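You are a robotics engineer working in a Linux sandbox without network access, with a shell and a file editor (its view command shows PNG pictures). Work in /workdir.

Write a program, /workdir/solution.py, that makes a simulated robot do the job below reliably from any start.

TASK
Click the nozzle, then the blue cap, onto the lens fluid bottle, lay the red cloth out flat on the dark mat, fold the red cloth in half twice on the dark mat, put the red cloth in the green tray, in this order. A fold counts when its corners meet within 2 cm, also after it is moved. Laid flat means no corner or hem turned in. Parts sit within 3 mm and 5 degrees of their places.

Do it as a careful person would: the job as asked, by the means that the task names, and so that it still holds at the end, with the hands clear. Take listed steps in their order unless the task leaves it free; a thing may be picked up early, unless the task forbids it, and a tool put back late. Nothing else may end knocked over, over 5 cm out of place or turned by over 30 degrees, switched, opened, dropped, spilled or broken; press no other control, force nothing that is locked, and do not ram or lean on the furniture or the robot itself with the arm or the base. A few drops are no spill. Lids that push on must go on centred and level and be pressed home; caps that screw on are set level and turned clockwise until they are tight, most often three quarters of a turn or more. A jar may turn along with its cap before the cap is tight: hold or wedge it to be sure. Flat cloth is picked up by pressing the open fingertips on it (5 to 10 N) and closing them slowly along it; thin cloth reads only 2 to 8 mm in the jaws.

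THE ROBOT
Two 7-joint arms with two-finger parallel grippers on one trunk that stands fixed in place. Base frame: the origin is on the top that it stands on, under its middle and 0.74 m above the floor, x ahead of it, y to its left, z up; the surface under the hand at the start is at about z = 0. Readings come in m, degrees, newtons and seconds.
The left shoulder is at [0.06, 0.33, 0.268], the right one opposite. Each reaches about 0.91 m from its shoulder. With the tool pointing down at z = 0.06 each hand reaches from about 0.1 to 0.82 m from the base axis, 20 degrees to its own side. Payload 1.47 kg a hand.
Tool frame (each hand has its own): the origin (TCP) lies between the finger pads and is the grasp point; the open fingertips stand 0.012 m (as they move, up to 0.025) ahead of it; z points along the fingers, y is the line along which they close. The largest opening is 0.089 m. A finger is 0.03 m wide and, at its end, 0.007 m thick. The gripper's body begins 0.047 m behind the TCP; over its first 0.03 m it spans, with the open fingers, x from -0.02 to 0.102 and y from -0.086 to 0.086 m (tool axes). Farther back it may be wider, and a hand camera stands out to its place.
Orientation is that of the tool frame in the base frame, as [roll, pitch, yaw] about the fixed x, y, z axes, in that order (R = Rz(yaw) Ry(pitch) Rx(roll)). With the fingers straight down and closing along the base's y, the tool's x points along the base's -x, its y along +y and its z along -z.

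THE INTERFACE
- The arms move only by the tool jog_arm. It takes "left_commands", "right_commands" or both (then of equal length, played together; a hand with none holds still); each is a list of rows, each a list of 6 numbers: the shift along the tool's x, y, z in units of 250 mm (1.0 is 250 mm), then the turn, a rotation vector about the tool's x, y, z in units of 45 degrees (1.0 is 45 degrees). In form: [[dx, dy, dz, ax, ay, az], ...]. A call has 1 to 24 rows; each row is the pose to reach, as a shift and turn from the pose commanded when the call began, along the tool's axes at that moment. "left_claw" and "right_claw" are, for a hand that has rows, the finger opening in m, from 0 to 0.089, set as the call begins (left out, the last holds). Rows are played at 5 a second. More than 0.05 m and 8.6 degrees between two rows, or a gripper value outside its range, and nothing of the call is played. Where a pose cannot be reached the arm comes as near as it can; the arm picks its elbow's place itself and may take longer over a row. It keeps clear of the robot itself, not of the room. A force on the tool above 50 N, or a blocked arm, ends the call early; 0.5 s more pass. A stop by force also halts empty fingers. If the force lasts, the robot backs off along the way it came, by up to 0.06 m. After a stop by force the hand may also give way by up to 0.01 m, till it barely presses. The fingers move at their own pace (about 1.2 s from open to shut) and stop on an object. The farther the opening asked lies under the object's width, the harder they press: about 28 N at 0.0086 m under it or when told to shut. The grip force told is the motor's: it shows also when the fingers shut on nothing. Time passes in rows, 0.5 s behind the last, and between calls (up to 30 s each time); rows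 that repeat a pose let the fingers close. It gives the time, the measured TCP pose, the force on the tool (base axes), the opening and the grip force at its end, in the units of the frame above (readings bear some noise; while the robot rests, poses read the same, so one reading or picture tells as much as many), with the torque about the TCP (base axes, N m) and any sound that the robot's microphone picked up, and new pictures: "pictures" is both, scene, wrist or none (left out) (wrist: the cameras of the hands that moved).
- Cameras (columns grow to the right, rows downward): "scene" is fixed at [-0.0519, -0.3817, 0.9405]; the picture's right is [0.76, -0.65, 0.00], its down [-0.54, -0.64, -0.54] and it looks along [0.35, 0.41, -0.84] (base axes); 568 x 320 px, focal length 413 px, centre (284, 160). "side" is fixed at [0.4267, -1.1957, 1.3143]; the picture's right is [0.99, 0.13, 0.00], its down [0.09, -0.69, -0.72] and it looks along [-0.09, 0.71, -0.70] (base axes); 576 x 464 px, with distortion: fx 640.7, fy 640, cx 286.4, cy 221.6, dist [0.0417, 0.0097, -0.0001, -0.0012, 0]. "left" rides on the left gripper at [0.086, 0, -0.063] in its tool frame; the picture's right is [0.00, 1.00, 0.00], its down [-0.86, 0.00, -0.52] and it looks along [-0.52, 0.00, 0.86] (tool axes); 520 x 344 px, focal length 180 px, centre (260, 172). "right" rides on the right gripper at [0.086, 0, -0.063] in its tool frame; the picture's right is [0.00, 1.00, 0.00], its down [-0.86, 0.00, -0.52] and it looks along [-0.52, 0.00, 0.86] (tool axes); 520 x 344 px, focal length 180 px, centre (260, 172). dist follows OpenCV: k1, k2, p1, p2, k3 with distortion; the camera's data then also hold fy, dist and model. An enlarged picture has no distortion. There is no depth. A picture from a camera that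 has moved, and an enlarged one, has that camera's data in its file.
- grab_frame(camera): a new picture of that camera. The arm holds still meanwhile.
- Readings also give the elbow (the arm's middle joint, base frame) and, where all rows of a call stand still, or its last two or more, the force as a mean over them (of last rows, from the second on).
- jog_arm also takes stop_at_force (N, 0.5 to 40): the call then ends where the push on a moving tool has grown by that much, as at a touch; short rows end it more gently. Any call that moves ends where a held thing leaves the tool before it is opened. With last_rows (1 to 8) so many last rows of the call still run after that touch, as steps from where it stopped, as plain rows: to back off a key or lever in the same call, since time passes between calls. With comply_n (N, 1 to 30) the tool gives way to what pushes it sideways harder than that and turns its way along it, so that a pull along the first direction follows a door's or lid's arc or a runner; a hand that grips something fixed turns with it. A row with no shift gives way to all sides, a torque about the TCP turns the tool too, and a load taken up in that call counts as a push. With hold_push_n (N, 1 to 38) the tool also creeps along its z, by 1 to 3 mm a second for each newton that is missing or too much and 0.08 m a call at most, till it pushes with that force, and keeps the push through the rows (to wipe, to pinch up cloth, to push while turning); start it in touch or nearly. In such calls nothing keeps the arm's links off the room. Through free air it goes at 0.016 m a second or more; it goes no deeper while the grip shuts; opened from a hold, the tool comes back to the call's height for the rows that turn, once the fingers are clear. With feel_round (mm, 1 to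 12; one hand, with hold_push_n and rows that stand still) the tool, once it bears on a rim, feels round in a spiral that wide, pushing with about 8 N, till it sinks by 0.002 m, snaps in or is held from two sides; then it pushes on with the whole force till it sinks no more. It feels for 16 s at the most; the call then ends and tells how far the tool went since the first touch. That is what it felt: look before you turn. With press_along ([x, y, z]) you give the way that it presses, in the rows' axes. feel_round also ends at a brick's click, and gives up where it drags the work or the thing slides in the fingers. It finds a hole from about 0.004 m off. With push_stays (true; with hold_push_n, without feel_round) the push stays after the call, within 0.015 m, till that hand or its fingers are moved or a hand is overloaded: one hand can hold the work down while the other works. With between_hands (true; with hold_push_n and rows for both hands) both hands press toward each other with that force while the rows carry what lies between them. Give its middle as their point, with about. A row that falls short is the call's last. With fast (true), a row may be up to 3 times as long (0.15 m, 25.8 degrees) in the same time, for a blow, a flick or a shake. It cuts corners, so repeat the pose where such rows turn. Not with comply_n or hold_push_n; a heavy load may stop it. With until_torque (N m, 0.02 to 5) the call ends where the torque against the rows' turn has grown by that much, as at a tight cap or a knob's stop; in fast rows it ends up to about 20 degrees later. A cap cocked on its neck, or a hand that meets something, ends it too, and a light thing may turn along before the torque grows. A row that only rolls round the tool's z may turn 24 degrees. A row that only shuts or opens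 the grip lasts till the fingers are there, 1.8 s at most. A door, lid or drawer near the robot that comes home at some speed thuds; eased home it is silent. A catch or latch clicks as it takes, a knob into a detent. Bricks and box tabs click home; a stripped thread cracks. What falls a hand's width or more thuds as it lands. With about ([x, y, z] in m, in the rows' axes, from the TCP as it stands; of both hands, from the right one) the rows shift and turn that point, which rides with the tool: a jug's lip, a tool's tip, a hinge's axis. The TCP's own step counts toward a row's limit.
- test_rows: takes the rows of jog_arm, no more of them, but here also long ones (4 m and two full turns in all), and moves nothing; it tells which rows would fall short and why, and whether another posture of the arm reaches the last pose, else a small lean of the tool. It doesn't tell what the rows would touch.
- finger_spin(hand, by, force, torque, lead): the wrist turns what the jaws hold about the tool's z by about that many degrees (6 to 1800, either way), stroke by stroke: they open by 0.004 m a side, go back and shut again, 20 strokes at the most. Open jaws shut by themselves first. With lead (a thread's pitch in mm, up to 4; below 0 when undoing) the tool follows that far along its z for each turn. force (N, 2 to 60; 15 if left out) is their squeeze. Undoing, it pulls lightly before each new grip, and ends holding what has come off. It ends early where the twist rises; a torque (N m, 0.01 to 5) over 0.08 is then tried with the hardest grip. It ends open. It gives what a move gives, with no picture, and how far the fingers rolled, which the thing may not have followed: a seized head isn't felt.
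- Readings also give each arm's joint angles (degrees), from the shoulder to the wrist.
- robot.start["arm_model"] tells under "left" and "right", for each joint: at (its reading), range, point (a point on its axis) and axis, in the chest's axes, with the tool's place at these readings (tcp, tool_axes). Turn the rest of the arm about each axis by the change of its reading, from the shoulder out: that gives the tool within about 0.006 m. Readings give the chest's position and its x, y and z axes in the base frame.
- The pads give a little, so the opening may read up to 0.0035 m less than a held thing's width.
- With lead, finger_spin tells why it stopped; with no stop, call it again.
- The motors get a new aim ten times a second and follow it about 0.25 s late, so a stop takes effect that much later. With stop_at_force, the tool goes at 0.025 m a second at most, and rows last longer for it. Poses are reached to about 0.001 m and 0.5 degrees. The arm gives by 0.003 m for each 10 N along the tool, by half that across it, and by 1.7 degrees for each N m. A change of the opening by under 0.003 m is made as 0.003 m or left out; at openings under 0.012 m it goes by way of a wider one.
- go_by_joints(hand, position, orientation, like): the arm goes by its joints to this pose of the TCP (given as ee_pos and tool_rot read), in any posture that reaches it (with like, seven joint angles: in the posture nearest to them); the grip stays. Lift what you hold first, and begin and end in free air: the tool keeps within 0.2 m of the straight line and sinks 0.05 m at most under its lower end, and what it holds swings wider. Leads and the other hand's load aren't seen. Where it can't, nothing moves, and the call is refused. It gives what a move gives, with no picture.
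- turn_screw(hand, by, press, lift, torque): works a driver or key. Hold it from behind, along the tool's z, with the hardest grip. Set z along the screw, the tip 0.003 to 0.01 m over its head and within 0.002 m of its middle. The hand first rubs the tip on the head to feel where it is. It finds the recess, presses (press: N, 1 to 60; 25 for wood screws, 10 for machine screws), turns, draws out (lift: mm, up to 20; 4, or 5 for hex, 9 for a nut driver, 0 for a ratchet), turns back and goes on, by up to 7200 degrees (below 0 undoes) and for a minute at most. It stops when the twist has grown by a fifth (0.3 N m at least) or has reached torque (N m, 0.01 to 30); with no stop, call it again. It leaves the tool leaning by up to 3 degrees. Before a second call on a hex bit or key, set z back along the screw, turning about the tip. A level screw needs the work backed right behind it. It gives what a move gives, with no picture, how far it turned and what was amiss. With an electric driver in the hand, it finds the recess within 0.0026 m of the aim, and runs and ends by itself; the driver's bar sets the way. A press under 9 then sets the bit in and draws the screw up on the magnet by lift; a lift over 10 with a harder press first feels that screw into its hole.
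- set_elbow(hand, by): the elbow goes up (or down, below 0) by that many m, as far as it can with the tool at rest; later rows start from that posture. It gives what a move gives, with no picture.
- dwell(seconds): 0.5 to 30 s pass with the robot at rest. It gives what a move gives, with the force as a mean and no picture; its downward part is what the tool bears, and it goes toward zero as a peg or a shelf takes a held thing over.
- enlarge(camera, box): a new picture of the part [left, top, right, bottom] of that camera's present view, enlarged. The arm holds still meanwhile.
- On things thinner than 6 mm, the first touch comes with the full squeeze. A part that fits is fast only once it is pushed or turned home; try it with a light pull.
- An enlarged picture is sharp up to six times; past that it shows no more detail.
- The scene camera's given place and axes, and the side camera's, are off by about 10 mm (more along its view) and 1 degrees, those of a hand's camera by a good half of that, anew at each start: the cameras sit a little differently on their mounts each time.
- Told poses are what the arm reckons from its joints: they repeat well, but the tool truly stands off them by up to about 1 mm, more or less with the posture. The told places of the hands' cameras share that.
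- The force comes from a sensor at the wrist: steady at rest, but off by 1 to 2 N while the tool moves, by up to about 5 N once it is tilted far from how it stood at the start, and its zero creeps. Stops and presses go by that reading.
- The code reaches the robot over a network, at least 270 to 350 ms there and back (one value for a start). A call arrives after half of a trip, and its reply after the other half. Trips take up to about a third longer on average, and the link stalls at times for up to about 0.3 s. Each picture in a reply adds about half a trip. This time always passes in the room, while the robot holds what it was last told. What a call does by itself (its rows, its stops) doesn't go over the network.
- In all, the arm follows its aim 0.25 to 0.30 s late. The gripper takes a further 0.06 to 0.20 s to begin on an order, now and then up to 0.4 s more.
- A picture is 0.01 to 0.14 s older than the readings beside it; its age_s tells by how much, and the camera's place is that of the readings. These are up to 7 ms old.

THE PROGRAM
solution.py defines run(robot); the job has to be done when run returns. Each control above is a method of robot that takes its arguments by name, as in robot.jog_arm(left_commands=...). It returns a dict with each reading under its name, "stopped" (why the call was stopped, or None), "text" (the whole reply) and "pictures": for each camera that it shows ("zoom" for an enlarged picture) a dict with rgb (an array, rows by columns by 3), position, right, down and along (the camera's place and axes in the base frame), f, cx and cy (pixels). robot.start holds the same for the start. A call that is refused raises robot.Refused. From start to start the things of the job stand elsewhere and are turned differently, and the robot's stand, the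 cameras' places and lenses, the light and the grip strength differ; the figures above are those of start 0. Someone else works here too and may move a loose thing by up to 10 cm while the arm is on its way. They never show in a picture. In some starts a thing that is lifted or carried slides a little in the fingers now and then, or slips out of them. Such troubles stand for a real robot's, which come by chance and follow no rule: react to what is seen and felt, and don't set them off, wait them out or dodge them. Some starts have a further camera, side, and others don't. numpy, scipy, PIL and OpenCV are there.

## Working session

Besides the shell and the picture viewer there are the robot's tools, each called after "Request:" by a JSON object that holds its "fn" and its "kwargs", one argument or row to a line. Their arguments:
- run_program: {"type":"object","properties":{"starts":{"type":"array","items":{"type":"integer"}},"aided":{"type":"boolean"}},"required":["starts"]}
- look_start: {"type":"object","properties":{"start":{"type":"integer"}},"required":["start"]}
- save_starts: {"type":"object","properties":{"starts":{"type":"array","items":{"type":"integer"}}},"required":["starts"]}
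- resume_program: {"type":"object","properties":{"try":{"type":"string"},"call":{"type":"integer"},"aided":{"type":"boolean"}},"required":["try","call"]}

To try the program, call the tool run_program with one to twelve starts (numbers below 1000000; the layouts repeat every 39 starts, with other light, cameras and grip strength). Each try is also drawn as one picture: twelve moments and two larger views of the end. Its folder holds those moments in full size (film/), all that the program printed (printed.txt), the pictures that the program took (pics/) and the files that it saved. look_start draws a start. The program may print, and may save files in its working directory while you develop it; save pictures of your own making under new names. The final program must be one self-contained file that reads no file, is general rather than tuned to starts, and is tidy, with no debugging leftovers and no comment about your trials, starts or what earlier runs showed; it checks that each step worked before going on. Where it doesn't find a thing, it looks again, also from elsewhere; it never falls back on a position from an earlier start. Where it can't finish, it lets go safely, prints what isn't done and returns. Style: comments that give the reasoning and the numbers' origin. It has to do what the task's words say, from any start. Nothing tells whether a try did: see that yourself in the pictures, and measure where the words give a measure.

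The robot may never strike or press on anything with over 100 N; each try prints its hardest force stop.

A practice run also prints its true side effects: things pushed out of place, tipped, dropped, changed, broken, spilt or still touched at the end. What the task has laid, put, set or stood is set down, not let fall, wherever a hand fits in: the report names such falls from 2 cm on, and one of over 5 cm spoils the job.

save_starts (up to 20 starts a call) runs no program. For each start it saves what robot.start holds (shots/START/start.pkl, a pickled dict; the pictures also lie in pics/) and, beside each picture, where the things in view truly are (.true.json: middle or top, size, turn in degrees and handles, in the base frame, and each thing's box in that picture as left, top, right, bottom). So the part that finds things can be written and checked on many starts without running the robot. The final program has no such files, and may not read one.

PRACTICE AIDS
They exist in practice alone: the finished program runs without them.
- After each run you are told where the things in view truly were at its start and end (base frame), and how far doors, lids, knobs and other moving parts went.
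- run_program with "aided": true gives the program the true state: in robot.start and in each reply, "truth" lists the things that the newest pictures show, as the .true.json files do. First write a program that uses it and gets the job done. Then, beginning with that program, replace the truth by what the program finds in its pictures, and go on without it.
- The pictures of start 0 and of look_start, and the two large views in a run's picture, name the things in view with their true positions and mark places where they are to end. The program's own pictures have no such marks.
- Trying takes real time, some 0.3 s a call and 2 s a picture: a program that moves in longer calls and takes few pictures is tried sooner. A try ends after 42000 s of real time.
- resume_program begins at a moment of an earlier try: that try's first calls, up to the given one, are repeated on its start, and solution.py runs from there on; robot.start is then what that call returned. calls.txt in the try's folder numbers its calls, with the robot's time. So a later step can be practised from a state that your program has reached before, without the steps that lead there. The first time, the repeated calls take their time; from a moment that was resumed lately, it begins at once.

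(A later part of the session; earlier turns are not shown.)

```bash
cd /workdir && wc -l dev/*.py && cat build.sh
```

```text
    36 dev/aid.py
    13 dev/aid2.py
    65 dev/bench.py
   154 dev/cloth.py
   117 dev/clothsee.py
    40 dev/devtools.py
    23 dev/e1.py
    24 dev/e2.py
    24 dev/e3.py
    18 dev/e4.py
   267 dev/flatten.py
   172 dev/fold.py
    86 dev/fold2x.py
    92 dev/lib0.py
   206 dev/motion.py
   410 dev/old_cloth.py
    34 dev/r10.py
    17 dev/r11.py
    46 dev/r12.py
     3 dev/r6.py
     9 dev/r7.py
    22 dev/r8.py
    43 dev/r9.py
    21 dev/res.py
    55 dev/space.py
   211 dev/vision.py
    37 dev/x1.py
    18 dev/x2.py
    34 dev/x3.py
    56 dev/x4.py
   133 dev/x5.py
   110 dev/x6.py
    69 dev/x7.py
    34 dev/xbase.py
  2699 total
#!/bin/sh
cd /workdir; f=""; for p in "$@"; do f="$f dev/$p.py"; done; cat $f > solution.py; python3 -m py_compile solution.py
```

```bash
cd /workdir && cat dev/motion.py dev/vision.py
```

```text
import cv2
import numpy as np
from scipy import ndimage, optimize
from scipy.spatial.transform import Rotation

HANDS = ("left", "right")
OTHER = {"left": "right", "right": "left"}
SHOULDER = {"left": np.array([0.06, 0.33, 0.268]), "right": np.array([0.06, -0.33, 0.268])}
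ROW_TIME = 0.2      # rows are played at 5 a second
MAX_ROWS = 24       # rows in one call
OPEN = 0.089        # largest opening of the jaws


class Failed(Exception):
    """A step did not work; the message says which."""


def unit(v):
    v = np.asarray(v, float)
    return v / max(np.linalg.norm(v), 1e-12)


def dist(a, b):
    return float(np.linalg.norm(np.subtract(a, b)))


def azimuth(v):
    return float(np.degrees(np.arctan2(v[1], v[0])))


def heading(degrees):
    return np.array([np.cos(np.radians(degrees)), np.sin(np.radians(degrees))])


def left_of(v):
    return np.array([-v[1], v[0]])


def wrap(degrees, period=360.0):
    return (degrees + period / 2) % period - period / 2


class Pose:
    """A pose of the tool: the TCP, the azimuth of the camera's side (yaw), and a lean.

    The yaw is not wrapped, so it also says which way round the wrist has to turn. The lean is a
    level vector, in degrees, toward which the fingers point away from straight down.
    """

    def __init__(self, xy, z, yaw, lean=(0.0, 0.0)):
        self.p = np.array([xy[0], xy[1], z], float)
        self.yaw = float(yaw)
        self.lean = np.array(lean, float)

    @property
    def xy(self):
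        return self.p[:2]

    @property
    def z(self):
        return self.p[2]

    @property
    def R(self):
        tip = Rotation.from_rotvec([self.lean[1], -self.lean[0], 0.0], degrees=True)
        return (tip * Rotation.from_euler("xyz", [180, 0, self.yaw], degrees=True)).as_matrix()

    @staticmethod
    def from_matrix(p, R, yaw_near):
        lean = unit(R[:2, 2]) * np.degrees(np.arccos(np.clip(-R[2, 2], -1, 1)))
        upright = Rotation.from_rotvec([-lean[1], lean[0], 0.0], degrees=True).as_matrix() @ R
        return Pose(p, p[2], yaw_near + wrap(azimuth(upright[:, 0]) - yaw_near), lean)

    def but(self, xy=None, z=None, yaw=None, lean=None):
        return Pose(self.xy if xy is None else xy, self.z if z is None else z,
                    self.yaw if yaw is None else yaw, self.lean if lean is None else lean)

    def toward(self, other, t):
        p = self.p + (other.p - self.p) * t
        return Pose(p, p[2], self.yaw + (other.yaw - self.yaw) * t,
                    self.lean + (other.lean - self.lean) * t)


def arm_azimuth(hand, xy):
    return azimuth(np.asarray(xy)[:2] - SHOULDER[hand][:2])


def arm_radius(hand, xy):
    return dist(np.asarray(xy)[:2], SHOULDER[hand][:2])


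def wrist_yaw(hand, xy, yaw, period=360.0):
    """The equal of this yaw that leaves the last joint nearest the middle of its range."""
    middle = arm_azimuth(hand, xy)
    return middle + wrap(yaw - middle, period)


def stretch(hand, pose):
    """Distance from shoulder to wrist centre (arm model: 0.247 m up the tool, 0.076 m inward)."""
    along = pose.R[:, 2]
    flange = pose.p - 0.247 * along - SHOULDER[hand]
    return float(np.linalg.norm(flange - 0.076 * unit(flange - along * (flange @ along))))


def within_reach(hand, pose):
    """The pose, leant outward or inward as far as the arm needs.

    By the arm model the wrist can be 0.135 to 0.649 m from the shoulder; these limits leave some bend.
    """
    outward = heading(arm_azimuth(hand, pose.xy)) * (1 if stretch(hand, pose) > 0.4 else -1)
    for lean in range(0, 70, 2):
        leant = pose.but(lean=pose.lean + outward * lean)
        if 0.155 < stretch(hand, leant) < 0.62:
            break
    return leant


class Arms:
    """The robot's two arms, moved in base coordinates."""

    def __init__(self, robot):
        self.robot = robot
        self.reading = robot.start
        self.aim = {hand: self.measured(hand) for hand in HANDS}
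        self.pushed = set()

    def note(self, reply):
        if "left_ee_pos" in reply:
            self.reading = reply
        return reply

    def measured(self, hand):
        p = np.array(self.reading[hand + "_ee_pos"], float)
        R = Rotation.from_euler("xyz", self.reading[hand + "_tool_rot"], degrees=True).as_matrix()
        # The last joint tells which turn the wrist is on; the two arms are mirror images.
        joint = self.reading[hand + "_joint angles"][6]
        return Pose.from_matrix(p, R, arm_azimuth(hand, p) + (joint if hand == "left" else -joint))

    def opening(self, hand):
        return self.reading[hand + "_grip_width"]

    def force(self, hand):
        return np.array(self.reading[hand + "_contact_force"], float)

    def rows(self, hand, poses):
        p, R = self.aim[hand].p, self.aim[hand].R
        return [[*map(float, R.T @ (pose.p - p) / 0.25),
                 *map(float, Rotation.from_matrix(R.T @ pose.R).as_rotvec(degrees=True) / 45)]
                for pose in poses]

    def play(self, paths, claw=None, **options):
        """Play equally long lists of poses, one a row. True if they were all reached."""
        for first in range(0, len(next(iter(paths.values()))), MAX_ROWS):
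            call = dict(options)
            for hand, path in paths.items():
                call[hand + "_commands"] = self.rows(hand, path[first:first + MAX_ROWS])
                if claw is not None and first == 0:
                    call[hand + "_claw"] = float(claw[hand] if isinstance(claw, dict) else claw)
            reply = self.note(self.robot.jog_arm(**call))
            cut = bool(reply["stopped"]) or "out of reach" in reply["text"]
            for hand, path in paths.items():
                # A held push leaves the commanded pose deeper than the tool, by an untold amount;
                # the two agree again once the tool has been moved into free air.
                last = path[first:first + MAX_ROWS][-1]
                if "hold_push_n" in options:
                    self.pushed.add(hand)
                    last = self.measured(hand)
                elif hand in self.pushed and last.z > self.aim[hand].z + 0.01:
                    self.pushed.remove(hand)
                    last = self.measured(hand)
                self.aim[hand] = self.measured(hand) if cut else last
            if cut:
                return False
        return True

    def move(self, goals, speed=0.22, turn=40.0, rest=0, **options):
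        """Go through poses (a pose or a list for each hand) in straight lines, the hands in step."""
        goals = {hand: goal if isinstance(goal, list) else [goal] for hand, goal in goals.items()}
        paths = {hand: [self.aim[hand]] for hand in goals}
        for leg in zip(*goals.values()):
            starts = [path[-1] for path in paths.values()]
            seconds = max(max(dist(a.p, b.p) / speed, (abs(a.yaw - b.yaw) + dist(a.lean, b.lean)) / turn)
                          for a, b in zip(starts, leg))
            count = max(1, int(np.ceil(seconds / ROW_TIME)))
            for path, a, b in zip(paths.values(), starts, leg):
                path += [a.toward(b, step / count) for step in range(1, count + 1)]
        return self.play({hand: path[1:] + path[-1:] * rest for hand, path in paths.items()}, **options)

    def swing(self, hand, pose):
        """Go through free air by the joints, to the posture with the elbow straight up.

        Left to themselves over many moves, the elbows wander outward until they meet a wall.
        """
        side = 1 if hand == "right" else -1
        bearing, radius = arm_azimuth(hand, pose.xy), arm_radius(hand, pose.xy)
        # Shoulder, elbow and wrist pitch need only be rough; these hold for a hand held high.
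        like = [side * bearing, 170 * (radius - 0.47), 0, 195 - 190 * radius, 0, 75, side * (bearing - pose.yaw)]
        turn = Rotation.from_matrix(pose.R).as_euler("xyz", degrees=True)
        reply = self.note(self.robot.go_by_joints(hand=hand, position=pose.p.tolist(), orientation=turn.tolist(),
                                                  like=[float(angle) for angle in like]))
        self.aim[hand] = self.measured(hand)
        self.pushed.discard(hand)
        return not reply["stopped"]

    def stay(self, hands, rows=1, **options):
        return self.play({hand: [self.aim[hand]] * rows for hand in hands}, **options)

CAMERA_IN_TOOL = np.array([0.086, 0.0, -0.063])


class Picture:
    """A picture and its camera; the mount's error (turn, then shift, in camera axes) is taken out."""

    def __init__(self, data, mount=np.zeros(6)):
        self.data = data
        self.rgb = data["rgb"]
        told = np.stack([data["right"], data["down"], data["along"]], axis=1).astype(float)
        told = Rotation.from_matrix(told).as_matrix()
        self.axes = told @ Rotation.from_rotvec(mount[:3]).as_matrix()
        self.position = np.asarray(data["position"], float) + told @ mount[3:]
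        self.f = float(data["f"])
        # The told centre counts from the picture's edge, array indices from the first pixel's middle.
        self.centre = np.array([data["cx"], data["cy"]], float) - 0.5

    def project(self, points):
        local = (np.asarray(points, float) - self.position) @ self.axes
        return self.centre + self.f * local[..., :2] / np.maximum(local[..., 2:], 1e-4)

    def ray(self, pixels):
        flat = (np.asarray(pixels, float) - self.centre) / self.f
        return np.concatenate([flat, np.ones_like(flat[..., :1])], axis=-1) @ self.axes.T

    def on_plane(self, pixels, z):
        """Where the rays of these pixels meet the level plane at height z (x and y)."""
        ray = self.ray(pixels)
        return self.position[:2] + ray[..., :2] * (z - self.position[2]) / ray[..., 2:]

    def shows(self, pixels, margin=1):
        height, width = self.rgb.shape[:2]
        return ((pixels[..., 0] >= margin) & (pixels[..., 0] <= width - 1 - margin)
                & (pixels[..., 1] >= margin) & (pixels[..., 1] <= height - 1 - margin))

    def clear_of_fingers(self, pixels):
        """False for the wedge low in a hand camera's view that the open fingers can cover."""
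        flat = (pixels - self.centre) / self.f
        u, v = np.abs(flat[..., 0]), flat[..., 1]
        return (v < 0.19) | ((u < 0.33) & (v < 0.6))

    def sample(self, pixels):
        """Colours (floats) at these pixels; black outside the picture."""
        shape = pixels.shape[:-1]
        flat = pixels.reshape(-1, 2)
        planes = [ndimage.map_coordinates(self.rgb[..., k], [flat[:, 1], flat[:, 0]], order=1, output=float)
                  for k in range(3)]
        return np.stack(planes, axis=-1).reshape(*shape, 3)


def at_height(xy, z):
    xy = np.asarray(xy, float)
    return np.concatenate([xy, np.full_like(xy[..., :1], z)], axis=-1)


class Plan:
    """A picture redrawn as seen from straight above, for things at height z; columns run along x."""

    def __init__(self, picture, low, high, step, z=0.0):
        self.low, self.step = np.asarray(low, float), step
        x, y = np.meshgrid(np.arange(low[0], high[0], step), np.arange(low[1], high[1], step))
        pixels = picture.project(at_height(np.stack([x, y], axis=-1), z))
        self.seen = picture.shows(pixels) & picture.clear_of_fingers(pixels)
        self.rgb = cv2.remap(picture.rgb.astype(np.float32), pixels.astype(np.float32), None, cv2.INTER_LINEAR)

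    def place(self, cells):
        return self.low + np.asarray(cells, float) * self.step

    def cell(self, xy):
        return (np.asarray(xy, float) - self.low) / self.step

    def sample(self, grid):
        """Colours at a two-dimensional grid of places."""
        return cv2.remap(self.rgb, self.cell(grid).astype(np.float32), None, cv2.INTER_LINEAR)


def camera_over(hand, xy, height, yaw, lean=15.0):
    """The pose that puts the hand's camera over xy.

    The camera looks 31 degrees toward the fingers; with a lean of 15 degrees it sees about 29
    degrees to either side of straight down before the picture ends or the fingers begin.
    """
    pose = Pose(xy, height, wrist_yaw(hand, xy, yaw), heading(yaw) * lean)
    p = pose.p - pose.R @ CAMERA_IN_TOOL
    return pose.but(xy=p, z=p[2])


class Rectangle:
    """A rectangle on the table: its middle, the azimuth of its first axis and its two sizes."""

    def __init__(self, middle, yaw, size):
        self.middle, self.yaw, self.size = np.array(middle, float), float(yaw), np.array(size, float)
        self.axes = np.array([heading(yaw), heading(yaw + 90)])

    @staticmethod
    def around(points):
        middle, size, yaw = cv2.minAreaRect((np.asarray(points) * 1000).astype(np.float32))
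        quarter_turns = round(yaw / 90)
        return Rectangle(np.array(middle) / 1000, yaw - 90 * quarter_turns,
                         np.roll(size, quarter_turns) / 1000)

    def corners(self):
        """Counterclockwise."""
        return self.middle + np.array([[1, 1], [-1, 1], [-1, -1], [1, -1]]) * self.size / 2 @ self.axes

    def outside(self, xy):
        """How far a point lies outside (below 0: inside)."""
        over = np.abs((np.asarray(xy) - self.middle) @ self.axes.T) - self.size / 2
        return np.linalg.norm(np.maximum(over, 0), axis=-1) + np.minimum(over.max(axis=-1), 0)


def warmth(rgb):
    """Red against blue, free of brightness: about 0.1 on the wooden table, below 0 on the mat."""
    return (rgb[..., 0] - rgb[..., 2]) / (rgb.sum(axis=-1) + 10)


def greenness(rgb):
    return (rgb[..., 1] - np.maximum(rgb[..., 0], rgb[..., 2])) / (rgb.sum(axis=-1) + 10)


def redness(rgb):
    return (rgb[..., 0] - np.maximum(rgb[..., 1], rgb[..., 2])) / (rgb.sum(axis=-1) + 10)


def disc(radius):
    return cv2.getStructuringElement(cv2.MORPH_ELLIPSE, (2 * radius + 1, 2 * radius + 1))


def blobs(mask):
    """The connected parts of a mask, the largest first."""
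    count, labels, stats, _ = cv2.connectedComponentsWithStats(mask.astype(np.uint8), connectivity=4)
    for label in 1 + np.argsort(-stats[1:, cv2.CC_STAT_AREA]):
        yield labels == label


def outline(mask):
    contours, _ = cv2.findContours(mask.astype(np.uint8), cv2.RETR_EXTERNAL, cv2.CHAIN_APPROX_NONE)
    return max(contours, key=len)[:, 0].astype(float)


def find_mat(pictures):
    """The mat, roughly: the largest patch in front of the robot that is both dark and cool."""
    plans = [Plan(picture, (0.05, -0.35), (0.75, 0.65), 0.004) for picture in pictures]
    votes = np.zeros(plans[0].seen.shape)
    for plan in plans:
        rgb = cv2.GaussianBlur(plan.rgb, (0, 0), 1)
        plain = plan.seen & (greenness(rgb) < 0.05) & (redness(rgb) < 0.15)
        level = np.clip(128 + 500 * warmth(rgb), 0, 255).astype(np.uint8)
        cool = level <= cv2.threshold(level[plain], 0, 255, cv2.THRESH_OTSU)[0]
        dark = rgb.mean(axis=-1) < 1.8 * np.median(rgb.mean(axis=-1)[plain & cool])
        votes += np.where(plain & cool & dark, 1, -1) * plan.seen
    patch = next(blobs(cv2.morphologyEx((votes > 0).astype(np.uint8), cv2.MORPH_OPEN, disc(5))), None)
    if patch is None or patch.sum() * 0.004 ** 2 < 0.08:
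        return None
    return Rectangle.around(plans[0].place(outline(patch)))


def mat_edge_pixels(picture, mat, reach):
    """Pixels on the mat's four edges, searched up to `reach` to either side of where they should be."""
    corners, pixels, sides = mat.corners(), [], []
    offsets = np.arange(-reach - 0.008, reach + 0.008, 0.0005)
    for side in range(4):
        a, b = corners[side], corners[(side + 1) % 4]
        outward = -left_of(unit(b - a))
        for share in np.linspace(0.04, 0.96, 36):
            line = picture.project(at_height(a + (b - a) * share + offsets[:, None] * outward, 0.0))
            if not np.all(picture.shows(line, 3) & picture.clear_of_fingers(line)):
                continue
            rgb = picture.sample(line)
            inner, outer = rgb[:8].mean(axis=0), rgb[-8:].mean(axis=0)
            if not 0.08 < warmth(outer) - warmth(inner) < 0.3 or outer.sum() < 1.15 * inner.sum():
                continue
            # The edge is where the colour has gone half the way from the mat's to the table's.
            part = (rgb - inner) @ (outer - inner) / np.sum((outer - inner) ** 2)
            k = int(np.argmax(part > 0.5))
            if np.abs(rgb - inner - part[:, None] * (outer - inner)).max() > 0.2 * np.linalg.norm(outer - inner) \
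                    or part[k:].min() < 0.45 or k == 0:
                continue
            pixels.append(line[k - 1] + (line[k] - line[k - 1]) * (0.5 - part[k - 1]) / (part[k] - part[k - 1]))
            sides.append(side)
    return np.reshape(pixels, (-1, 2)), np.array(sides, int)


def calibrate(views, mat):
    """Fit both hand cameras' mount errors, and the mat, to the mat's edges in (hand, picture) views.

    Seen with the wrist turned different ways, the edges only agree when the mounts are right.
    """
    def unpack(x):
        return {"left": x[:6], "right": x[6:12]}, Rectangle(x[12:14], np.degrees(x[14]), x[15:17])

    def residuals(x, edges):
        mounts, rectangle = unpack(x)
        # The mounts are told to be good to some 0.6 degrees and 6 mm.
        parts = [x[:12] / np.tile([0.01, 0.01, 0.01, 0.006, 0.006, 0.006], 2)]
        for (hand, data), (pixels, sides) in zip(views, edges):
            ends = Picture(data, mounts[hand]).project(at_height(rectangle.corners(), 0.0))
            along = np.roll(ends, -1, axis=0) - ends
            across = along[:, ::-1] * [1, -1] / np.linalg.norm(along, axis=1, keepdims=True)
            parts.append(np.sum((pixels - ends[sides]) * across[sides], axis=1) / 0.4)
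        return np.concatenate(parts)

    x = np.concatenate([np.zeros(12), mat.middle, [np.radians(mat.yaw)], mat.size])
    for reach in (0.025, 0.008, 0.003):
        mounts, mat = unpack(x)
        edges = [mat_edge_pixels(Picture(data, mounts[hand]), mat, reach) for hand, data in views]
        fit = optimize.least_squares(residuals, x, args=(edges,), loss="soft_l1", x_scale=0.01)
        x = fit.x
    mounts, mat = unpack(x)
    return mounts, mat, float(np.median(np.abs(fit.fun[12:])) * 0.4), [len(sides) for _, sides in edges]
```

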